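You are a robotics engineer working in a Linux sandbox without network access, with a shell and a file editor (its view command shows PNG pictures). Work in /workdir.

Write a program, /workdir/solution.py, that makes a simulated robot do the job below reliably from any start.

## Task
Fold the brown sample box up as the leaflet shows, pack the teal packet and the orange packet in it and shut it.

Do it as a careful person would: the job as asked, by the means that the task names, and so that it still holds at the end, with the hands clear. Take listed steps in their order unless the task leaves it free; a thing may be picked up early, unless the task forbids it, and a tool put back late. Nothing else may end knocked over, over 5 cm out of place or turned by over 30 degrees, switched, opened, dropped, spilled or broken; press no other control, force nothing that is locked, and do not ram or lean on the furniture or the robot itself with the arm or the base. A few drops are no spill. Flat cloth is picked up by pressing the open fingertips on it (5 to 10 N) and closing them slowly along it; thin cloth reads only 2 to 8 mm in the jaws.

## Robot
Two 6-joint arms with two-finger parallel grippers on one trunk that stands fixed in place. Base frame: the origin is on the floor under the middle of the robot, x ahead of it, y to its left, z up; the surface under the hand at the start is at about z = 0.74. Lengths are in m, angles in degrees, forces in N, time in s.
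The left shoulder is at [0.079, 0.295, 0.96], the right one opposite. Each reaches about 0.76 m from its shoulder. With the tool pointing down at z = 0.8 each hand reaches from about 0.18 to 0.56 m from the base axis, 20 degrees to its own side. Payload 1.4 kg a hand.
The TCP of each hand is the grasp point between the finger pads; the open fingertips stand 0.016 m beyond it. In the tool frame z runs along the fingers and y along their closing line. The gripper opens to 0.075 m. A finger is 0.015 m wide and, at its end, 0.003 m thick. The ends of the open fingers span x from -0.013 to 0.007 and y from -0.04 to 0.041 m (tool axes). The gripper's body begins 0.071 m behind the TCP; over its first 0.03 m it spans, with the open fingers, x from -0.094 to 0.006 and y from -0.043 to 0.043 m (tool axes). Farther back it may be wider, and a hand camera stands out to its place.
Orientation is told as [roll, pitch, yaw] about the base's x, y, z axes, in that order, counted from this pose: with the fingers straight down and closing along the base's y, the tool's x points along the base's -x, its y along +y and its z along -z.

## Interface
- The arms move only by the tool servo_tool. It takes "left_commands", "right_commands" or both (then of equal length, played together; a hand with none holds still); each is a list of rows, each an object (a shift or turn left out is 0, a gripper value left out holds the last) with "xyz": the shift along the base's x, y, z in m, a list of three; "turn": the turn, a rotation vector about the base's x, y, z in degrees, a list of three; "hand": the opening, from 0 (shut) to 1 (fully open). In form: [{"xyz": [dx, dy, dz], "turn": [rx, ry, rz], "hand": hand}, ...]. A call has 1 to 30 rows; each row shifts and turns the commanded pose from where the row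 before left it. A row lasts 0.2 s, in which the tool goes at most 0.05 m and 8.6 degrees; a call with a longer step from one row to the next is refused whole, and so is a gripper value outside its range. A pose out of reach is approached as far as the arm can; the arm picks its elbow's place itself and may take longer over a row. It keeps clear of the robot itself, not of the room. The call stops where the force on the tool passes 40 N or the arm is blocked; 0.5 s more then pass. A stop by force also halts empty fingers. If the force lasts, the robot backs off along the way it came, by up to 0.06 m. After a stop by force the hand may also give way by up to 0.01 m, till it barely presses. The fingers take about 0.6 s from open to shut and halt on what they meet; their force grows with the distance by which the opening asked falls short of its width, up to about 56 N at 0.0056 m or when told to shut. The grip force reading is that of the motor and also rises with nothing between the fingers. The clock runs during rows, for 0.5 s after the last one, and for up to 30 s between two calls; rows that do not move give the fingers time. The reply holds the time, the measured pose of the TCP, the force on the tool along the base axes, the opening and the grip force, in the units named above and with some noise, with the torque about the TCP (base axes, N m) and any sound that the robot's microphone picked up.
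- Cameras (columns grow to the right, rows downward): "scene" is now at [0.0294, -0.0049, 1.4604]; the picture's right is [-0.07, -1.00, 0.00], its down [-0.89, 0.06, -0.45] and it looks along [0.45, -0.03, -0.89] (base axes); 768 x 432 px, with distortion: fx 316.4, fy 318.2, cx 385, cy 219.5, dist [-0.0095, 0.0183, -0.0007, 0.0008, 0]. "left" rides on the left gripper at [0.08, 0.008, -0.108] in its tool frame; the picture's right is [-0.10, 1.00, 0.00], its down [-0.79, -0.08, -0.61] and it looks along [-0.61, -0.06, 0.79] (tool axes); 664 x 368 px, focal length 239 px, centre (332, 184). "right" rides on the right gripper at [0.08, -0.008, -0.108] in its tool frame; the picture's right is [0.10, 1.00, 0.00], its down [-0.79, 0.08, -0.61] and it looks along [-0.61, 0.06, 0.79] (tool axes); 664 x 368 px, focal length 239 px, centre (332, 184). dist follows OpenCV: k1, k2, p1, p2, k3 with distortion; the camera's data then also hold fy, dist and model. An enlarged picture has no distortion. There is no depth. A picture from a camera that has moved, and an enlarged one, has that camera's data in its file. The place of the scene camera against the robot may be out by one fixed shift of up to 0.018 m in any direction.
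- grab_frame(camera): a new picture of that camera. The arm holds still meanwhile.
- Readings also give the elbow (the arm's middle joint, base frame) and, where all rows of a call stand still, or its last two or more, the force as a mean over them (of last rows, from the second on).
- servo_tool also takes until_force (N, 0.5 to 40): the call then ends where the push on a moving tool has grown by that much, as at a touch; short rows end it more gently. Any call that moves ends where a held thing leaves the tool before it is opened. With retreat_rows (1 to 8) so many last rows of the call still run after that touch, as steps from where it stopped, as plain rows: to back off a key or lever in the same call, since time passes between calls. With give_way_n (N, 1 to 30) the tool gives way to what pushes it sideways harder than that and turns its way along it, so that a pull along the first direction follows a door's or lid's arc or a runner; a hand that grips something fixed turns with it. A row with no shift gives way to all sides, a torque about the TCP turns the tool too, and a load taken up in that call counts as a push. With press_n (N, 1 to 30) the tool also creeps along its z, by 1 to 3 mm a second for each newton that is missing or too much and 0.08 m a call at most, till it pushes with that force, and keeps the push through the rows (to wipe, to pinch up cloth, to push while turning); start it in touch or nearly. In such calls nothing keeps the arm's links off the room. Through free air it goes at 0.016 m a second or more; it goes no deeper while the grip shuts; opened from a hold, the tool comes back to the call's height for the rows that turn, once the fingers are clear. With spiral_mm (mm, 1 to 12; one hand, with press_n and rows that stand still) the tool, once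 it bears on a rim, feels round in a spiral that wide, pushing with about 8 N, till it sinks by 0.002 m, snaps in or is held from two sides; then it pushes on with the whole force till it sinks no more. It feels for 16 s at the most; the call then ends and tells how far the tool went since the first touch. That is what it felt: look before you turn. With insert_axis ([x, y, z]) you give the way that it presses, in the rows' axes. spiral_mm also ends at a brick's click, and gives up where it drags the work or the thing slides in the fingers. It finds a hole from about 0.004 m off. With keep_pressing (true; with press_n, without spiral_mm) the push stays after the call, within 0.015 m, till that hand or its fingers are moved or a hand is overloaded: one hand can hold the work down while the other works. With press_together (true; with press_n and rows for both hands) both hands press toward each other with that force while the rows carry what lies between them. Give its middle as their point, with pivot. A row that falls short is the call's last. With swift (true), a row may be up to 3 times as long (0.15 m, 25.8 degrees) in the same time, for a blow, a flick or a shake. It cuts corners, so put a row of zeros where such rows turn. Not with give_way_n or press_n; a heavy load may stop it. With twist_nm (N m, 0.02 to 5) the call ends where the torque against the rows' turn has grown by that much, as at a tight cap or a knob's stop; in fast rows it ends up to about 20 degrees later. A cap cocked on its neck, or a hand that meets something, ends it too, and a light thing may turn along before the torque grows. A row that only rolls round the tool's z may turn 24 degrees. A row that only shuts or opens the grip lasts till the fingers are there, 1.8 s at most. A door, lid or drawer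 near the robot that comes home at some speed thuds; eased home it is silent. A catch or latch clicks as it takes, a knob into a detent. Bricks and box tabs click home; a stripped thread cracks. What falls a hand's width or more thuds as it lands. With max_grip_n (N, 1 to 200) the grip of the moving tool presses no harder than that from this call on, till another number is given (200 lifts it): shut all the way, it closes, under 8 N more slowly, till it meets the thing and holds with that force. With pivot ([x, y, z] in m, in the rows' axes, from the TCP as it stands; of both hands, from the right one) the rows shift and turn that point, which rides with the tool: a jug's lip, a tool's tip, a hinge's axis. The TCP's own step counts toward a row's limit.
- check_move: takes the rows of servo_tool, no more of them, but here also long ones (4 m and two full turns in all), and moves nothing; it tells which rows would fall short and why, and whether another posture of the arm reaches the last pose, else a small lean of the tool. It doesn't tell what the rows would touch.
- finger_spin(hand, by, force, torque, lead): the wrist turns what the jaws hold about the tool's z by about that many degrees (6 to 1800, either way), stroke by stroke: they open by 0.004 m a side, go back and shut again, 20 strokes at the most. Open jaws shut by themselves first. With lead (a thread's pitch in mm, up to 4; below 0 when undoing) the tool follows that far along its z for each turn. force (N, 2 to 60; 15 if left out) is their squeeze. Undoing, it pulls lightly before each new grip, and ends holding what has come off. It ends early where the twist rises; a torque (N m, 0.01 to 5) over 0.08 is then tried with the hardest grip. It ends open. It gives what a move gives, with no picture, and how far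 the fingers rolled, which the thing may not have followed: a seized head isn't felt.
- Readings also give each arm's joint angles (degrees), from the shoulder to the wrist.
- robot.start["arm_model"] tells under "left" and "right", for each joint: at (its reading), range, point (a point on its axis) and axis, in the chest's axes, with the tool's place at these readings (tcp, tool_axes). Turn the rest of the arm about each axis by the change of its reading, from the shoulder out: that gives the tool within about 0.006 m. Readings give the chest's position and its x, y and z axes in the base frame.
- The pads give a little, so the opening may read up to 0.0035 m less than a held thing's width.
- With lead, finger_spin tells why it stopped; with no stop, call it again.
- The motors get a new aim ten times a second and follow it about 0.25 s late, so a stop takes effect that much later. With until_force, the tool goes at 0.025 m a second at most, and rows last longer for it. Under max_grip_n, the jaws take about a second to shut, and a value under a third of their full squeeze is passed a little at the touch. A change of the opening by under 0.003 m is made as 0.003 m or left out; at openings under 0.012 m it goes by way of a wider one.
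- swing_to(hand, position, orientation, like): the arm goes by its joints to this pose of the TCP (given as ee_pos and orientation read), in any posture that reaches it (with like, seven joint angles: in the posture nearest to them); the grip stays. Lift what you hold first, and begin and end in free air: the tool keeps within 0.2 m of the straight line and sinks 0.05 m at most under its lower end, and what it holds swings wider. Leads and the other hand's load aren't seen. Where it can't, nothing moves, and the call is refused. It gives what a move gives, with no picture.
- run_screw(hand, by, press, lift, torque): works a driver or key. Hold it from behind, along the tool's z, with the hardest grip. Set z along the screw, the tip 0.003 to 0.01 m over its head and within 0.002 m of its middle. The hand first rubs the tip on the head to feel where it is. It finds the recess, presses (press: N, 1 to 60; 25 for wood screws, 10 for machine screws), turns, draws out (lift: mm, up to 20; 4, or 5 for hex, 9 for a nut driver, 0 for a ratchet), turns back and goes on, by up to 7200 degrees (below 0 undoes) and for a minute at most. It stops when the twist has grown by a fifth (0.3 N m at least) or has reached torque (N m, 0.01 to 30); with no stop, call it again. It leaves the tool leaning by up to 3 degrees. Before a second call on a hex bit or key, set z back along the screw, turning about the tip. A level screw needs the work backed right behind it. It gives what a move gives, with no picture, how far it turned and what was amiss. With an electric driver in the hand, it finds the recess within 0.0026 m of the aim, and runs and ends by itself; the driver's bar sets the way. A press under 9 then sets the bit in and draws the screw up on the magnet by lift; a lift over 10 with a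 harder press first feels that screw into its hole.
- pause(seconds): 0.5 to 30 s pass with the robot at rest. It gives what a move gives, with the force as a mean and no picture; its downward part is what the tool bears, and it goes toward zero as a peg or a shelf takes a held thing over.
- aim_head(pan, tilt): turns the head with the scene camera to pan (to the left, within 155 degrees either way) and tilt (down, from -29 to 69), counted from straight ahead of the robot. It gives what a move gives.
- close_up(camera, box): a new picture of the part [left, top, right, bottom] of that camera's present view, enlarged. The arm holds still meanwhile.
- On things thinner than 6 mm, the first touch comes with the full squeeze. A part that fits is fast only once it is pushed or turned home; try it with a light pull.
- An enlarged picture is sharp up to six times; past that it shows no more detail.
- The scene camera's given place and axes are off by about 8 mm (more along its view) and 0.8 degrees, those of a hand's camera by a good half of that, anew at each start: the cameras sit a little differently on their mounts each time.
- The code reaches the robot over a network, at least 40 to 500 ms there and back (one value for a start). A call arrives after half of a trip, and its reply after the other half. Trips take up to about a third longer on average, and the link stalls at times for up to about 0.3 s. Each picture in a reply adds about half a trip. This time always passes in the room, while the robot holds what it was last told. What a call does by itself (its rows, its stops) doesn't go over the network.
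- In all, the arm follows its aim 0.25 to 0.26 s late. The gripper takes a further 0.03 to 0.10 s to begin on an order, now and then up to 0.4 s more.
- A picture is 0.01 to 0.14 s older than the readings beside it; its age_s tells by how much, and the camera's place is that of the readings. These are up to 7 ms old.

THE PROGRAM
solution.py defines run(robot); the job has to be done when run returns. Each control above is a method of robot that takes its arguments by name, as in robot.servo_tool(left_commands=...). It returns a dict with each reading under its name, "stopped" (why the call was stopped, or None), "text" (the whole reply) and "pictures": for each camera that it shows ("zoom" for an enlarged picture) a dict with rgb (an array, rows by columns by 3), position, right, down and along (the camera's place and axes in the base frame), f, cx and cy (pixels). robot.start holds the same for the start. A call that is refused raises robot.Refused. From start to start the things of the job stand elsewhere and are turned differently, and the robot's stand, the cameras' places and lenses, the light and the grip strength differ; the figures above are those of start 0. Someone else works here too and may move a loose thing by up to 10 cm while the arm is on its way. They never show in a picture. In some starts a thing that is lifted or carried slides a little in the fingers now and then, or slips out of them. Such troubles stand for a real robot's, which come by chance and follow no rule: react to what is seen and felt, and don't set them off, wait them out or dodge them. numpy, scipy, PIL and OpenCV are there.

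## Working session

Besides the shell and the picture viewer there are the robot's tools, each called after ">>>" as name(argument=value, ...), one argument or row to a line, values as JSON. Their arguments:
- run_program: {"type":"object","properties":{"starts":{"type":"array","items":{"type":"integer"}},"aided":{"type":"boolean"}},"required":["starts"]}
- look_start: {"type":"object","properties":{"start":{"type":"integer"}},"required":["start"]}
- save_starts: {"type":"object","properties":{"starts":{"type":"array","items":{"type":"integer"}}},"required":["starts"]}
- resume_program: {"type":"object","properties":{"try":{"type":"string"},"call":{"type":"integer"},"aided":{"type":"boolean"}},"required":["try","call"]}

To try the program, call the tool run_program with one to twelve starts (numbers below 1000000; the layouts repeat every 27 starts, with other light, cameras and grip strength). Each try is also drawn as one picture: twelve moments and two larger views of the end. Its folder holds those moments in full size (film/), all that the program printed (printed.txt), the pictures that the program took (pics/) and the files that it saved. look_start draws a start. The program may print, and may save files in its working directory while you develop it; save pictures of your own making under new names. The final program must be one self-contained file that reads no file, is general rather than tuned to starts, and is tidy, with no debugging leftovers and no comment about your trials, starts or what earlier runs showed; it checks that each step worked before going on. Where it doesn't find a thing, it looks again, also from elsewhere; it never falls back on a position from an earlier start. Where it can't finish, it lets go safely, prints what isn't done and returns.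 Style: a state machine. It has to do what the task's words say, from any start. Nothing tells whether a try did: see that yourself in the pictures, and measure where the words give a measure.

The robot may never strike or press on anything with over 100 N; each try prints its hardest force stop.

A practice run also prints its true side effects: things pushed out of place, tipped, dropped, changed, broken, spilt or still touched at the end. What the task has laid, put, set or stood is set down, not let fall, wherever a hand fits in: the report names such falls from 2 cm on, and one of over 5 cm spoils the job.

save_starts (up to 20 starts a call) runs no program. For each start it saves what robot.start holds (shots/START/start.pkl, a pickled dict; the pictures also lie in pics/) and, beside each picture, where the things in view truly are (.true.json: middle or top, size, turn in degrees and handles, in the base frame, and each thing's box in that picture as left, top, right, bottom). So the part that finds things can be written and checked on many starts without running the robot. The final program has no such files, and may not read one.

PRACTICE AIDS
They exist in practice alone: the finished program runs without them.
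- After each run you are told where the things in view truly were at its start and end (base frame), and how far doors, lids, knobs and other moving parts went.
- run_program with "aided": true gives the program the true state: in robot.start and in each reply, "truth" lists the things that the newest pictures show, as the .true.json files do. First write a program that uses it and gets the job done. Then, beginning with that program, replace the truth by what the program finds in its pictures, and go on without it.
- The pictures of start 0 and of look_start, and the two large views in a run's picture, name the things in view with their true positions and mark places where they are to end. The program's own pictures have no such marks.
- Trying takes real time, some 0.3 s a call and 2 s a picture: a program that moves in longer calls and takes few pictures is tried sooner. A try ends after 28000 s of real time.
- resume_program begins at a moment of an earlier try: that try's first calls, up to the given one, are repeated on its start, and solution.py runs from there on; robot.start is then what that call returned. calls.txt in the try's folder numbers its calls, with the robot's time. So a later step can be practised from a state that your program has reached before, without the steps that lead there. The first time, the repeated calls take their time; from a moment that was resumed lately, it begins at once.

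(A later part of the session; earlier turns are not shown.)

```bash
cd /workdir && sed -n 1,420p src/i_job.py
```

```text
# ---------------------------------------------------------------- the job

SAG = 12
DOUBLE_WALL = 9.5 * MM
FOLDED_FRONT = {"front": 90, "top": 82, "inner": 98, **dict.fromkeys(SIDES + EARS, 90)}
SQUARE_WING = 87
FLUSH = 4.5
FLATTENING = [(47, 50), (45, 15), (21, 17), (3, 25), (-8, 24), (-16, 21), (-22, 16), (-25, 10)]
GRIP_DEPTH = 11
PACKET_GRIP = 8
PACKET_GRIPS = [turn(ACROSS, lean) @ axes(-UP, flip * ACROSS) for lean, flip in ((15, -1), (0, 1), (27, -1))]
SETTING_DOWN = [(22, 80), (22, 40), (32, 30), (28, 19.5 - GRIP_DEPTH)]
LID_ASTRAY = {"back": 30, "lid": 30, "flap": 60}
MOST_TRIES = {"decide": 200, "recover": 30}


def setting_down(half, arm, R):
    """The stroke that puts a packet into one half of the box, with a finger sliding down close to the side wall."""
    return Stroke(arm, [(half * x, 5, z, 0, 54) for x, z in SETTING_DOWN], R)


class Job(Bench):
    """The state machine. Each state does one step, looks at the result and returns the next state."""

    def __init__(self, robot):
        super().__init__(robot)
        self.tries = Counter()
        self.calibrated = False
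        self.pressed = False
        self.order = list(COLOURS)
        self.laid = set()

    def survey(self):
        for arm in self.rig.arms:
            self.rig.swing(arm, PARKED * [arm.side, 1, 1, 1, 1, arm.side])
        for pan, tilt in ((0, 58), (-20, 52), (20, 52)):
            self.rig.call("aim_head", pan=pan, tilt=tilt)
            self.overview = self.rig.view("scene")
            fit = self.spot(Carton.lying(0.4, 0.0, 0.0), {})
            if fit.match > 0.2:
                self.carton = fit.carton
                self.take_stock()
                return self.calibrate
        raise Trouble("the blank is not to be seen")

    def spot(self, carton, doubt):
        """The best fit of a carton folded like this one, anywhere in the overview."""
        guesses = brown_guesses(carton, self.overview)
        view = self.close_view(np.vstack([guess.corners() for guess in guesses]))
        return max((measured(guess, [view], doubt) for guess in guesses), key=lambda fit: fit.evidence)

    def take_stock(self):
        """Find the table's edges, the packets and the other things in the overview."""
        self.corner = table_corner(self.overview, self.carton)
        view = self.close_view(TABLE_TOP)
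        found = {colour: find_packet(view, colour) or find_packet(self.overview, colour) for colour in COLOURS}
        self.packets = {colour: pose for colour, pose in found.items() if pose}
        known = [self.carton.corners([name]) for name in NAMES] + [p(PACKET_CORNERS) for p in self.packets.values()]
        self.things = other_things(self.overview, self.corner, known)

    def calibrate(self):
        calibration = Calibration(self.rig, self.carton)
        before = self.close_view(self.carton.corners())
        calibration.sight(before, (8, 6, 4, 3, 2, 1.5))
        for arm in self.rig.arms:
            obstacles = self.obstacles(arm).plus(self.carton.dots() + 0.02 * UP)
            options = [joints for far in (0.25, 0.33) for y in (-40, 30, 90)
                       for joints in self.lookouts(arm, self.carton.at(0, y), obstacles, 0.025, 40, far)]
            chosen = options[:1]
            while len(chosen) < 9:
                chosen.append(max(options, key=lambda q: min(np.linalg.norm((q - c)[3:] * [1, 1, 0.6]) for c in chosen)))
            for joints in sorted(chosen, key=lambda q: q[5]):
                self.travel(arm, joints, WIDE, obstacles)
                calibration.sight(self.rig.view(arm.name), (28, 20, 14, 10, 7, 5, 3, 2, 1.5))
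                calibration.solve()
            self.park(arm)
        for view in list(calibration.sightings):
            calibration.sight(view, (8, 6, 4, 3, 2, 1.5))
        calibration.solve()
        self.carton = calibration.carton
        before.place(self.rig.camera_of(before))
        then, now = (measured(self.carton, [view], {}).carton for view in (before, self.close_view(self.carton.corners())))
        if np.abs(then.corners() - now.corners()).max() > 5 * MM:
            raise Trouble("the blank was moved meanwhile")
        self.overview = self.rig.view("scene")
        self.take_stock()
        self.calibrated = True
        return self.decide

    def lacking(self):
        """The states whose work is still to be done, in the leaflet's order."""
        angles = self.carton.angles

        def least(names):
            return min(angles[name] for name in names)

        tucked = self.carton.gape < 16 and angles["flap"] > 72
        work = [(self.lay_flat, self.carton.tilt > 10),
                (self.first_side, angles[self.right_side()] < 30 and abs(abs(self.carton.yaw) - 90) < 50),
                (self.turn_round, angles["side+"] < 30),
                (self.second_side, angles["side-"] < 30),
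                (self.square_side, least(SIDES) < 79 and max(angles[name] for name in EARS) < 30),
                (self.turn_ear, not self.locked and least(EARS) < 76),
                (self.raise_front, angles["front"] < 30),
                (self.lock_front, not self.locked),
                (self.raise_back, angles["back"] < 25),
                (self.raise_wing, least(WINGS) < 35),
                (self.square_wing, not tucked and least(WINGS) < SQUARE_WING),
                (self.bend_flap, angles["flap"] < 35),
                (self.bend_lid, angles["lid"] < 26),
                (self.reseat, set(self.packed) - self.laid),
                (self.pack, len(self.packed) < len(COLOURS)),
                (self.shut, not tucked),
                (self.press_home, not self.pressed or self.carton.gape > FLUSH)]
        return [state for state, lacks in work if lacks]

    def decide(self):
        return [*self.lacking(), self.finish][0]

    def lay_flat(self):
        """Set the carton, which has tipped over a crease, back on its base."""
        walls = [self.wall_pinches(arm, name) for arm in self.rig.arms for name in SIDES]
        plan = [self.carton, self.carton.resting(False)]
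        options = max(walls, key=lambda options: best_pinch(options, plan, self.surroundings(), self.carton)[1])
        self.lead(options[0].arm, self.grasp(options, plan)[-1], press=0)
        self.let_go(options[0].arm)
        self.look()
        return self.decide

    def right_side(self):
        return "side+" if self.carton.yaw < 0 else "side-"

    def first_side(self):
        """Slide the side that faces right over the table's edge, where it can be pinched, and raise it."""
        name = self.right_side()
        options = pinches(self.right, name, [23], [0, -20, 20, -35, 35], range(-60, 31, 10))

        def best(carton):
            plans = [[carton.bent({name: first}), carton.bent({name: 50}), carton.moved(Pose([0, 0.03, 0])).bent({name: 100})]
                     for first in (12, 22)]
            return easiest(plans, lambda plan, _: best_pinch(options, plan, self.surroundings(), carton, 0.9)[1], 0.9)

        plan, score = best(self.carton)
        if score > 0.7:
            self.overbend(self.right, self.grasp(options, plan), 100, 0)
            return self.decide
        x, y, _ = self.carton.pose.p
        shifts = [np.array([np.clip(x, 0.39, 0.42) - x, self.corner[1] + inside * MM - y, 0]) for inside in range(85, 45, -5)]
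        shift = feasible(easiest(shifts, lambda shift, _: best(self.carton.moved(Pose(shift)))[1], 0.9), "pinch a side")
        far = -20 if name == "side+" else 20
        self.drag([self.right], [(far, y, 1.5) for y in (30, 0, -30)], shift - [0, 6 * MM, 0])
        return self.decide

    def turn_round(self):
        """Turn a blank whose lid points at the robot, by the side that stands."""
        if self.carton.angles["side-"] < 70:
            return self.square_side
        if self.carton.yaw > 0:
            self.carry(Carton.lying(0.44, self.corner[1] + 0.14, 175))
        self.carry(Carton.lying(0.41, self.corner[1] + 0.07, -100))
        return self.decide

    def second_side(self):
        """Tip the blank by its right side, so that the left hand can pinch the other side."""
        if self.carton.angles["side+"] < 45:
            return self.square_side
        holds = pinches(self.right, "side+", [23], [0], SQUARE_FIRST)
        grips = pinches(self.left, "side-", [23], [0, -20, 20], range(-30, 61, 10))

        def tipping(carton):
            return [carton, carton.pitched(262, 18).bent({"side+": carton.angles["side+"] - SAG})]

        def raising(tipped):
            flat = tipped.pitched(262, -tipped.tilt).laid()
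            return [tipped.bent({"side-": 15}), flat.bent({"side-": 50}), flat.bent({"side-": 100})]

        def rate(carton):
            plan = tipping(carton)
            score = best_pinch(grips, raising(plan[-1]), self.surroundings(), plan[-1], 0.9)[1]
            score = min(score, (carton.at(0, 250)[1] - self.corner[1]) / 0.02)
            return min(score, best_pinch(holds, plan, self.surroundings(), carton, 0.9)[1]) if score > 0 else score

        self.arrange(rate, yaws=range(-120, -59, 10))
        self.lead(self.right, *self.grasp(holds, tipping(self.carton))[1:], press=0)
        self.stand_by(self.left)
        self.look(**{"side+": 4})
        plan = self.grasp(grips, raising(self.carton))
        self.let_go(self.right)
        self.park(self.right)
        self.overbend(self.left, plan, 100, 0)
        self.look(**{"side+": 6})
        return self.decide

    def square_side(self):
        def way(arm, name):
            return (pinches(arm, name, [23, 28, 33], [0], sorted(range(-60, 61, 10), key=abs)),
                    lambda carton: [carton, carton.bent({name: 139})])

        ways = [way(arm, name) for arm in (self.right, self.left) for name in SIDES if 30 <= self.carton.angles[name] < 79]
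        self.overbend(*self.prepare(ways), 143, 60)
        return self.decide

    def turn_ear(self):
        """Turn in an ear, bearing on the far end of its side so that the blank stays put."""
        def way(arm, name):
            down, end = (1 if name in ("front ear+", "back ear-") else -1), (1 if "back" in name else -1)

            def plan_for(carton):
                upright = carton.bent({PANELS[name].parent: 89})
                return [upright] + [c.pitched(58 * end, -5 * end) for c in (upright, upright.bent({name: 149}))]

            return pinches(arm, name, [45, 48], [3 * down], down * np.array([90, 75, 105, 60])), plan_for

        ways = [way(arm, name) for name in EARS if self.carton.angles[name] < 76 for arm in (self.right, self.left)]
        self.overbend(*self.prepare(ways), 153, 15, 5 * MM)
        return self.decide

    def roll(self, name, rest):
        """Fold a wall up by rolling the carton over that crease and back, so that the table does the bending."""
        y = PANELS[name].pivot[1] / MM

        def plan_for(carton):
            return [carton.pitched(y, np.sign(y) * a).bent({name: max(a, carton.angles[name])})
                    for a in 88 - np.abs(steps(-88, 88, 11))]

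        arm, plan = self.prepare([(self.wall_pinches(arm, side), plan_for)
                                  for arm in (self.right, self.left) for side in SIDES])
        self.unsure = {name: 40}
        self.lead(arm, *plan[1:9], press=6 * MM)
        self.rig.wait(10)
        self.lead(arm, *plan[9:], press=2 * MM)
        self.carton = self.carton.bent({name: rest})
        self.let_go(arm)
        self.look(**{name: 12})
        return self.decide

    def raise_front(self):
        return self.roll("front", 49)

    def folding_keys(self):
        """The way (y, z, tilt, opening) by which the inner wall is brought up, over the ears and down.

        While it is straight, the back of the inner finger pushes it. Once it is bent, the outer finger raises the front.
        """
        now = Carton(Pose(), self.carton.angles)
        up = now.bent({"front": 90, "top": now.angles["top"] + 15})
        start, way = now.bent({"front": now.angles["front"] - 20}), []
        if now.angles["top"] + now.angles["inner"] < 60:
            for state in through([start, up, up.bent({"top": 92, "inner": 18})], 15):
                face, edge = (state.on("inner", 0, -116.5 - out, -2)[1:] / MM for out in (31, 45))
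                z = min(face[1], edge[1] - 17) if edge[0] < face[0] else face[1]
                way.append((min(face[0], edge[0] - 0.36 * (edge[1] - z)) - 25, z, 0, 46))
            way.insert(0, (min(way[0][0], now.on("inner", 0, -164.5)[1] / MM - 39), *way[0][1:]))
        else:
            for state, tilt in [(state, 35) for state in between(start, up)] + [(up, 22), (up, 10)]:
                way.append((*state.on("front", 0, -100, -2)[1:] / MM + 33 * toward(tilt)[:2], tilt, 66))
        y, z, tilt, opening = way[0]
        return [(y, z + 40, tilt, opening), *way, (-50, 27, 0, 46), (-47, 22, 0, 32), (-49, 14, 0, 26)]

    def wall_press(self, arm, joints, carton):
        """The other hand's easiest way onto the top of the front wall, beside the arm that pinches it."""
        edgewise = itertools.product([-58], (0, -20, -35, 20), (45, 30, 60), (0, 180, 35, 215, -35, 145))
        flatwise = [(-58 + 8 * np.sign(across), across, along, spin)
                    for across in (-50, -60, 50, 60) for along in (0, 20, 35) for spin in (90, 270)]
        presses = [Stroke(self.rig.other(arm), [(end * 55, y, 51 + z, 0, 0) for z in (HOVER, -3)],
                          turn(ACROSS, across) @ turn(ALONG, end * along) @ axes(-UP, toward(spin)))
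                   for y, across, along, spin in [*edgewise, *flatwise] for end in (1, -1)]
        return best_helper(presses, arm, [joints], PINCHED, carton.pose, self.surroundings())

    def folding_team(self, carton):
        pushes = [push for x in (0, -22, 22)
                  for push in strokes(self.rig.arms, [(x, *key) for key in self.folding_keys()])]
        holds = pins(self.rig.arms, [(x, y, 1.5) for y in (95, 135, 175) for x in (0, -40, 40)
                                     if (carton.at(x, y)[:2] - self.corner).min() > 0.012])
        spared = carton.dots([name for name in NAMES if "front" not in name and name not in ("top", "inner")])

        def pressing(push):
            return self.wall_press(push.arm, push.arm.joints_for(push.on(carton.pose)[-1][0]), carton)[1]

        return best_team(pushes, holds, carton.pose, self.surroundings(), (spared, carton.dots()), pressing)

    def lock_front(self):
        """Fold the inner wall down and pinch it to the front wall, while the other hand presses its tabs home."""
        push, hold = self.team_up(self.folding_team)
        arm = push.arm
        self.begin(hold, self.carton.pose)
        self.begin(push, self.carton.pose)
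        self.confirm()
        self.pin(hold, self.carton.pose, BEAR_DOWN)
        keys = push.on(self.carton.pose)
        self.rig.follow(arm, [keys[0][0]])
        self.rig.settle(arm)
        self.unsure = {"front": 30, "inner": 30}
        for opening, stage in itertools.groupby(keys, key=lambda key: key[1]):
            self.rig.grip(arm, opening, max_grip_n=15)
            self.rig.insist(arm, [pose for pose, _ in stage], np.eye(3) if opening > 0.04 else [UP], 0.045, 5 * MM)
        self.held[arm] = Pinch(arm, "front", 0, 0, 0, 1)
        self.pinch_walls(arm, keys[-1][0])
        self.carton = self.carton.bent(FOLDED_FRONT)
        self.let_go(hold.arm)
        if not self.locked:
            self.press_tabs(arm)
        self.let_go(arm)
        self.look()
        return self.decide

    def pinch_walls(self, arm, pose):
        """Squeeze the inner wall against the front wall, easing upward if its tabs catch on the base."""
        for rise in (0, 7, 14):
            self.rig.follow(arm, [pose + rise * MM * UP])
            self.rig.squeeze(arm, DOUBLE_WALL, 30)
            if arm.width < 14 * MM:
                break
        self.rig.follow(arm, [pose + -LEAN_ON * UP])
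        if not self.locked:
            self.rig.squeeze(arm, 0.0, 30)
        if not 7 * MM < arm.width < 14 * MM:
            raise Trouble("the inner wall did not fold down")

    def press_tabs(self, arm):
        """Press on the top of the front wall, which that arm pinches, and work its fingers till the tabs click."""
        press, score = self.wall_press(arm, arm.joints, self.carton)
        if score < -0.7:
            raise Trouble("the top of the front wall is out of reach")
        self.begin(press, self.carton.pose)
        self.confirm()
        self.unsure = {"front": 30, "inner": 30}
        self.pin(press, self.carton.pose)
        for force in (10, 15, 21, 28):
            if not self.locked:
                self.rig.bear_down(press.arm, force)
            for opening in (DOUBLE_WALL + 3.5 * MM, DOUBLE_WALL, 0.0):
                if not self.locked:
                    self.rig.squeeze(arm, opening, 30)
        self.rig.bear_down(press.arm, 0)
        if not self.locked:
            raise Trouble("the tabs did not click home")
        self.let_go(press.arm)

    def raise_back(self):
        return self.roll("back", 38)

    def bend_on_lid(self, names, peak, most, dwell, yaws):
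        def way(arm, name):
            end = -1 if name == "wing-" else 1
            return (pinches(arm, name, [22], -end * np.array([20, 5]), end * np.array([15, 0, 30, -15, 45, -30])),
                    lambda carton: [carton.bent({name: max(12, carton.angles[name])}), carton.bent({name: peak})])

        ways = [way(arm, name) for name in names for arm in (self.right, self.left)]
        self.overbend(*self.prepare(ways, yaws=yaws), most, dwell, 3 * MM)
        return self.decide

    def raise_wing(self):
        return self.bend_on_lid([n for n in WINGS if self.carton.angles[n] < 35], 105, 115, 0, range(-150, -29, 15))

    def wing_team(self, name, carton):
        """The strokes for folding a wing flat onto the lid and for pressing the lid onto the table meanwhile."""
        end, back = (1 if name == "wing+" else -1), carton.angles["back"]
        keys = [(end * (67.2 + out), 180, z, 0, 0) for out, z in FLATTENING]
        pushes = [Stroke(arm, keys, turn(ACROSS, along) @ turn(ALONG, end * lean) @ axes(-UP, toward(spin)))
                  for along in (0, 15, -15, 30, -30) for lean in (25, 15) for spin in (0, 180, 30, 210, -30, 150)
                  for arm in self.rig.arms]
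        holds = [Stroke(arm, [(-end * x, 61.5 + out * toward(a)[0], HOVER + out * toward(a)[1], 0, 0)
                              for a in steps(back + 8, 0, 12)], R)
                 for R in downward((15, 28, 40)) if end * R[0, 2] > 0.1
                 for arm in self.rig.arms for x, out in ((30, 115), (30, 85))]
        tipped = carton.resting(True)
        frame = tipped.frames["back"]
        spared = tipped.dots([other for other in NAMES if other != name]), tipped.dots()
        team, score = best_team(pushes, holds, frame, self.surroundings(), spared)
        return team, min(score, (frame([0, 0.19, 0])[:2] - self.corner).min() / 0.03)

    def square_wing(self):
        """Fold each wing flat onto the lid, so that it springs back to a little past square."""
        names = [name for name in WINGS if self.carton.angles[name] < SQUARE_WING]
        self.arrange(lambda carton: min(self.wing_team(name, carton)[1] for name in names), range(-165, -14, 15))
        for name in names:
            push, hold = feasible(self.wing_team(name, self.carton), f"fold the {name} flat")
            tipped = self.carton.resting(True)
            self.begin(hold, tipped.frames["back"])
            poses = [pose for pose, _ in hold.on(tipped.frames["back"])]
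            self.rig.follow(hold.arm, [*poses, poses[-1] + -(HOVER * MM + BEAR_DOWN) * UP], 0.2)
            self.carton = tipped
            self.begin(push, tipped.frames["back"])
            self.look()
            poses = [pose for pose, _ in push.on(self.carton.frames["back"])]
            self.rig.follow(push.arm, poses[:2])
            self.rig.settle(push.arm)
            self.unsure = {name: 30}
            self.rig.insist(push.arm, [*poses[2:], poses[-1] + -5 * MM * UP], most=0.05, within=3.5 * MM)
            self.rig.wait(min(8 * self.tries["square_wing"], 60))
            self.rig.follow(push.arm, poses[::-1], 0.3)
            self.carton = self.carton.bent({name: 93})
            self.let_go(push.arm, hold.arm)
            self.look(**{name: 8})
        return self.decide

    def bend_flap(self):
        return self.bend_on_lid(["flap"], 100, 104, 0, range(-195, 1, 15))

    def bend_lid(self):
        """Lay the back wall on the table and raise the lid from it by a wing, so that its crease gives."""
        def plan_for(carton):
            back = carton.angles["back"]
            tipped = [carton.bent({"lid": angle}).pitched(61.5, back) for angle in (back, 68, back)]
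            return [carton, *tipped, carton.bent({"lid": 38, **dict.fromkeys(WINGS, 100)})]

        ways = [(pinches(arm, name, [19], end * np.array([0, 15, -15]), end * np.array([45, 30, 60, 15, 0, 75])), plan_for)
                for arm in self.rig.arms for name, end in zip(WINGS, (1, -1))]
        arm, plan = self.prepare(ways, yaws=range(-195, 1, 15))
        self.unsure = {"lid": 30}
        self.lead(arm, *plan[1:3])
        self.rig.wait(15)
        self.lead(arm, plan[3], press=5 * MM)
        self.lead(arm, plan[4], press=MM)
        self.let_go(arm)
        self.carton = self.carton.bent({name: plan[0].angles[name] for name in WINGS})
        self.look(lid=10)
```

```bash
cd /workdir && sed -n 420,781p src/i_job.py
```

```text
        self.look(lid=10)
        return self.decide

    def locate(self, colour):
        """Find a packet anew, in the box or on the table."""
        for view in self.search(self.packets.get(colour, self.carton.pose).p):
            boxed, lying = boxed_at(view, colour, self.carton), find_packet(view, colour)
            if boxed is not None:
                self.packets.pop(colour, None)
                self.packed[colour] = boxed
                return
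            if lying:
                self.packets[colour] = lying
                return
        raise Trouble(f"the {colour} packet is not to be seen")

    def way_onto(self, colour, packet, arm, R, carton):
        """The way down onto a packet with the tool's axes at R to it, the easier of its two frames and the rating."""
        stroke = Stroke(arm, [(0, 0, 60, 0, 70), (0, 0, 9 - GRIP_DEPTH, 0, 70)], R)
        frames = [packet @ Pose(R=turn(UP, half)) for half in (0, 180)]
        around = self.surroundings(but=colour).plus(carton.dots())
        return stroke, *easiest(frames, lambda frame, floor: stroke.rate(frame, around, floor))

    def grips_on(self, colour, packet):
        """Each arm and tool axes by which the packet can be taken across its width."""
        return [(arm, R) for R in PACKET_GRIPS for arm in self.rig.arms
                if self.way_onto(colour, packet, arm, R, self.carton)[2] > 0.4]

    def way_in(self, carton, options, also=lambda stroke: 2.0):
        """The easiest of these strokes into the box, which may brush its side walls, and its rating."""
        walls = Obstacles(self.corner, self.things).plus(carton.dots(set(HINGES) - set(SIDES)))

        def rate(stroke, floor):
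            score = stroke.rate(carton.pose, walls, floor)
            return min(score, also(stroke)) if score > floor else score

        return easiest(options, rate, 0.9)

    def draw_near(self):
        """Slide a packet that is hard to take toward the nearest place where it is easy, or make room for that."""
        colour = min(self.packets, key=self.order.index)
        packet, around = self.packets[colour], self.surroundings(but=colour).plus(self.carton.dots())
        rest = cKDTree(around.points)

        def rate(shift, _):
            swept = np.vstack([packet(PACKET_CORNERS) + part * shift for part in (0.25, 0.5, 0.75, 1)])
            free = min(rest.query(swept)[0].min(), (swept[:, :2] - self.corner).min()) > 0.012
            return len(self.grips_on(colour, packet + 0.75 * shift)) if free else -1

        shift, count = easiest([far * toward(way) for far in steps(0.04, 0.24, 0.041) for way in range(0, 360, 20)], rate, 3)
        if count < 1:
            self.order.reverse()
            self.arrange(lambda carton: cdist(carton.corners(), [packet.p - 0.1 * ACROSS]).min() / 0.1 - 0.8)
        else:
            self.slide(self.rig.arms, packet, [(0, 0, 9)], capped(shift, 0.1), around, press=LEAN_ON)
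        return self.decide

    def pack(self):
        """Take the next packet to a free half of the box, which is first put where that is easy."""
        for colour in [colour for colour in COLOURS if colour not in self.packed]:
            self.locate(colour)
        if not self.packets or set(self.packed) - self.laid:
            return self.decide
        colour, *later = sorted(self.packets, key=self.order.index)
        grips = {colour: self.grips_on(colour, packet) for colour, packet in self.packets.items()}
        if not grips[colour]:
            return self.draw_near
        half = self.free_half(colour)

        def best(carton, colour, half):
            return self.way_in(carton, [setting_down(half, *grip) for grip in grips[colour]],
                               lambda put: self.way_onto(colour, self.packets[colour], put.arm, put.R, carton)[2])

        def rate(carton):
            score = best(carton, colour, half)[1]
            for other in later:
                score = min(score, max(0.5, best(carton, other, -half)[1])) if score > 0.5 and grips[other] else score
            return min(score, max(0.5, self.closing_team(carton)[1])) if score > 0.5 else score

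        if not self.arrange(rate, yaws=range(-210, 31, 15)):
            return self.draw_near
        put = best(self.carton, colour, half)[0]
        self.pick_up(colour, *self.way_onto(colour, self.packets[colour], put.arm, put.R, self.carton)[:2])
        self.make_way(put.arm, put.sweep(self.carton.pose))
        self.bring(put.arm, put.on(self.carton.pose)[0][0])
        self.confirm()
        self.set_down(colour, put)
        return self.decide

    def free_half(self, colour):
        """The half of the box (1 or -1 along its x) that the other packet leaves to this one."""
        taken = [place[0] for other, place in self.packed.items() if other != colour]
        return -1 if sum(taken) > 0 else 1

    def pick_up(self, colour, stroke, frame):
        """Centre the hand over a packet on the table by its own camera, and lift it."""
        arm = stroke.arm
        self.begin(stroke, frame)
        for tolerance in (25 * MM, 6 * MM):
            seen = find_packet(self.rig.view(arm.name), colour)
            if not seen or np.linalg.norm(seen.p - frame.p) > tolerance:
                raise Trouble(f"the {colour} packet is not where it was")
            frame = min((seen @ Pose(R=turn(UP, half)) for half in (0, 180)), key=lambda pose: pose.apart(frame)[1])
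            self.rig.follow(arm, [stroke.on(frame)[0][0]])
            self.rig.settle(arm)
        self.lift(colour, arm, stroke.on(frame)[1][0])

    def lift(self, colour, arm, grip):
        """Go down round a packet till the fingertips touch what it lies on, rise a little, take it and raise it."""
        self.rig.follow(arm, [grip + -13 * MM * UP], 0.2)
        self.rig.follow(arm, [grip + (arm.pose.p[2] - grip.p[2] + 5 * MM) * UP], 0.2)
        self.rig.settle(arm, 2 * MM)
        self.held[arm] = True
        if not self.rig.hold(arm, PACKET_GRIP, PACKET[0], 5 * MM):
            raise Trouble(f"the fingers did not close on the {colour} packet")
        del self.held[arm]
        self.packets.pop(colour, None)
        self.packed.pop(colour, None)
        self.laid.discard(colour)
        self.load = arm, arm.pose
        self.withdraw(arm, 0.055 * UP)

    def bring(self, arm, pose):
        """Travel with a packet in the fingers."""
        obstacles = self.obstacles(arm)
        self.travel(arm, pose, None, obstacles.plus(*(obstacles.points + 0.025 * toward(way) for way in range(0, 360, 90))))
        if abs(arm.width - PACKET[0]) > 5 * MM:
            raise Trouble("the packet has left the fingers")

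    def set_down(self, colour, put):
        """Lower a packet onto the base of the box, let go and see where it lies."""
        arm, (above, inside, beside, down) = put.arm, (pose for pose, _ in put.on(self.carton.pose))
        for pose in (above, inside):
            self.rig.follow(arm, [pose], 0.3)
            self.rig.settle(arm, 1.5 * MM)
        self.rig.follow(arm, [beside, down + -4 * MM * UP], GENTLY)
        if arm.pose.p[2] - down.p[2] > PACKET[2] or abs(arm.width - PACKET[0]) > 5 * MM:
            raise Trouble(f"the {colour} packet was not brought down to the base")
        self.rig.grip(arm, arm.width + 7 * MM)
        self.load = None
        self.laid.add(colour)
        self.rig.follow(arm, [beside, inside, above], 0.3)
        self.look()
        self.locate(colour)

    def reseat(self):
        """Take up a packet that has dropped into the box, if the fingers fit round it, and set it down properly."""
        colour = min(set(self.packed) - self.laid)
        self.laid.add(colour)
        x, y, _ = self.packed[colour] / MM
        keys = [(np.clip(x, -25, 25), np.clip(y, 3, 12), z, 0, 60) for z in (80, 19.5 - GRIP_DEPTH)]
        take, score = self.way_in(self.carton, [Stroke(arm, keys, R) for R in PACKET_GRIPS for arm in self.rig.arms])
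        if abs(x) < 32 and score > FEASIBLE:
            self.begin(take, self.carton.pose)
            self.confirm()
            (above, _), (grip, _) = take.on(self.carton.pose)
            self.rig.follow(take.arm, [above])
            self.rig.settle(take.arm)
            half = self.free_half(colour) if len(self.packed) > 1 else math.copysign(1, x)
            self.lift(colour, take.arm, grip)
            self.set_down(colour, setting_down(half, take.arm, take.R))
        return self.decide

    def closing_keys(self, carton):
        """The keys of the hand that cups the lid and back wall, and of the one that stops the box and tucks the flap.

        The second hand's inner finger guides the flap like a shoehorn while its outer finger stops the front wall.
        """
        now = Carton(Pose(), carton.angles)
        back, lid, flap = (carton.angles[name] for name in ("back", "lid", "flap"))

        def cup(back, lid, out, tilt, off=(0, 0)):
            y, z = now.bent({"back": back, "lid": lid}).on("lid", 0, 109.6 + out, -3)[1:] / MM + off + 35 * toward(tilt)[:2]
            return 0, y, z, tilt, 70

        def horn(y, z, tilt):
            return 0, *([y, z] - 9.5 * toward(tilt)[:2]), tilt, 19

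        def paddle(angle, off, tilt):
            return horn(*now.bent({"back": 87, "lid": 65, "flap": angle}).on("flap", 0, 262.3, -2)[1:] / MM + off, tilt)

        stop, hold = (0, -67, 36, 48, 0), cup(89, 63, 58, -34)
        return [(cup(back, lid, 42, -55, (40, 20)), (0, -90, 46, 48, 0)),
                (cup(back, lid, 42, -55, (12, 0)), stop),
                (cup(52, lid + 7, 40, -52), stop),
                (cup(70, lid + 16, 40, -48), stop),
                (cup(90, 56, 42, -45), stop),
                (hold, stop),
                (hold, (0, -100, 46, 48, 0)),
                (hold, paddle(flap, (-22, -6), 0)),
                (hold, paddle(flap, (-8, -9), 0)),
                (hold, paddle(70, (-3, -8), 5)),
                (hold, paddle(90, (-3, -5), 15)),
                (hold, horn(-44, 60, 24)),
                (cup(89, 68, 62, -30), horn(-46, 57, 32)),
                (cup(89, 79, 62, -26), horn(-48, 56, 42)),
                (cup(89, 82, 62, -25), horn(-70, 79, 42)),
                (cup(89, 91, 62, -22), horn(-90, 80, 42)),
                (cup(89, 86, 60, -22, (15, 45)), horn(-95, 85, 42))]

    def closing_team(self, carton):
        cups, tucks = (strokes(self.rig.arms, keys) for keys in zip(*self.closing_keys(carton)))
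        return best_team(cups, tucks, carton.pose, self.surroundings())

    def shut(self):
        """Bring the lid down with its wings inside, then tuck the flap in behind the front wall."""
        cup, tuck = team = self.team_up(self.closing_team, yaws=range(-210, 31, 15))

        def go(stage, movers=team):
            self.rig.together({stroke.arm: stroke.on(self.carton.pose)[stage] for stroke in movers})
            self.rig.settle(movers[0].arm, 3 * MM)

        for stroke in team:
            self.begin(stroke, self.carton.pose)
        self.confirm()
        go(0)
        self.rig.settle(tuck.arm)
        self.unsure = LID_ASTRAY
        for stage in range(1, 6):
            go(stage)
        self.rig.wait(60)
        go(6, [tuck])
        self.carton = self.carton.bent({"back": 88, "lid": 60})
        for _ in range(2):
            go(7, [tuck])
            self.watch_lid()
        if self.carton.gape > 42:
            raise Trouble("the lid has not come down far enough")
        self.tuck_in(cup, tuck)
        go(16)
        self.held.clear()
        self.pressed = False
        self.carton = self.carton.bent(SHUT)
        self.look(back=3, lid=10)
        if self.carton.gape > 16:
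            self.unsure = LID_ASTRAY
            raise Trouble("the lid has sprung open")
        return self.decide

    def watch_lid(self, **doubt):
        self.look(back=5, lid=10, **doubt)
        self.unsure = {**LID_ASTRAY, **dict.fromkeys(WINGS, 8)}

    def tuck_in(self, cup, tuck):
        """Push the flap over the front wall and slide it down the finger, which leaves once the flap is seen inside."""
        def key(stroke, stage):
            return stroke.on(self.carton.pose)[stage][0]

        def check(lid, flap):
            self.carton = self.carton.bent({"lid": lid, "flap": flap})
            self.watch_lid(flap=20)
            if self.carton.angles["flap"] - self.carton.gape < 30:
                raise Trouble("the flap does not hang down")

        inward = [self.carton.pose.R @ turn(ACROSS, 24) @ ALONG]
        self.rig.follow(tuck.arm, [key(tuck, stage) for stage in (8, 9, 10)], 0.25)
        push, press = self.rig.insist(tuck.arm, [key(tuck, 11)], inward), np.zeros(3)
        check(self.carton.angles["lid"], 90)
        for stage, lid in ((12, 66), (13, 76), (13, 78), (13, 78)):
            press = self.rig.insist(cup.arm, [key(cup, stage)], [UP], 0.045, lead=press)
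            push = self.rig.insist(tuck.arm, [key(tuck, stage)], inward, lead=push)
            check(lid, 105)
            if self.carton.gape < 16:
                break
        if self.carton.gape > 19:
            raise Trouble("the flap does not slide in")
        self.rig.drive({cup.arm: cup.arm.path_through([key(cup, 14) + press / 2], 0.04),
                        tuck.arm: tuck.arm.path_through([key(tuck, 14), key(tuck, 15)], 0.04)}, 0.25)
        self.rig.insist(cup.arm, [key(cup, 15)], [UP], 0.045, 1.5 * MM, press / 2)

    def press_home(self):
        """Press on the seam between lid and front wall, which stops the fingertips where the lid is flush."""
        keys = [(0, -51, 85, 0, 40), (0, -51, 62, 0, 40)]
        ways = [Stroke(arm, keys, turn(ACROSS, lean) @ axes(-UP, toward(spin)))
                for lean in (0, 10, -10) for arm in self.rig.arms for spin in (22, -22, 158, 202)]
        stroke = feasible(best_stroke(ways, self.carton.pose, self.surroundings()), "press the lid home")
        self.begin(stroke, self.carton.pose)
        self.confirm()
        self.rig.follow(stroke.arm, [stroke.on(self.carton.pose)[0][0]])
        self.rig.settle(stroke.arm)
        self.rig.follow(stroke.arm, [stroke.arm.goal + -(36 * MM + LEAN_ON) * UP], GENTLY)
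        self.let_go(stroke.arm)
        self.pressed = True
        self.carton = self.carton.bent({"lid": 180 - self.carton.angles["back"]})
        self.look(lid=5)
        return self.decide

    def finish(self):
        """With the hands clear, see that the box stays shut."""
        for arm in self.rig.arms:
            self.stand_by(arm)
        self.rig.wait(3)
        self.look(back=3, lid=6)
        for arm in self.rig.arms:
            self.park(arm)
        return self.decide if self.lacking() else None

    def free_hands(self):
        """Set down what is held, let go and take the hands away."""
        if self.load and abs(self.load[0].width - PACKET[0]) < 5 * MM:
            arm, place = self.load
            self.withdraw(arm, max(0.0, place.p[2] + 0.07 - arm.pose.p[2]) * UP)
            with suppress(Trouble):
                self.bring(arm, place + 0.04 * UP)
            self.withdraw(arm, (place.p[2] - 3 * MM - arm.pose.p[2]) * UP)
            self.held[arm] = True
        self.load = None
        for arm, pinch in self.held.items():
            if isinstance(pinch, Pinch) and arm.width > MM and self.carton.tilt > 2:
                with suppress(Trouble):
                    self.lead(arm, self.carton.resting(False), press=0)
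        for arm in sorted(self.held, key=lambda arm: bool(self.held[arm])):
            self.let_go(arm, opening=WIDE if arm.width > 6 * MM else AJAR)
            self.withdraw(arm, 0.05 * UP)
        for arm in sorted(self.rig.arms, key=lambda arm: -arm.pose.p[2]):
            self.park(arm)

    def recover(self):
        """After trouble: free the hands and see afresh how the carton lies."""
        if not self.calibrated:
            return self.survey
        self.free_hands()
        doubt = {**{name: 2 for name in (LID_PARTS if self.locked else HINGES) if self.carton.angles[name] > 20}, **self.unsure}
        self.overview = self.rig.view("scene")
        self.carton = max((self.spot(guess, doubt) for guess in self.postures()), key=lambda fit: fit.evidence).carton
        for arm in self.rig.arms:
            self.stand_by(arm)
        self.look(**doubt)
        if self.locked or self.carton.angles["front"] > 75:
            self.carton = self.carton.bent(FOLDED_FRONT)
        return self.decide

    def give_up(self):
        with suppress(Trouble):
            self.free_hands()
        undone = [state.__name__.replace("_", " ") for state in self.lacking()] if self.calibrated else ["anything"]
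        print("Not done:", ", ".join(undone or ["the last check"]))

    def step(self, state):
        """Run one state, unless it has been tried too often, and return the next."""
        name = state.__name__
        self.tries[name] += 1
        if self.tries[name] > MOST_TRIES.get(name, 12):
            return self.give_up()
        try:
            following = state()
        except (Trouble, ValueError) as trouble:
            print(f"{name}: {trouble}")
            for arm in self.rig.arms:
                arm.mishaps.append(arm.joints)
            return self.recover
        if name not in MOST_TRIES:
            for arm in self.rig.arms:
                arm.mishaps.clear()
        return following


def run(robot):
    job = Job(robot)
    state = job.survey
    while state:
        state = job.step(state)
```

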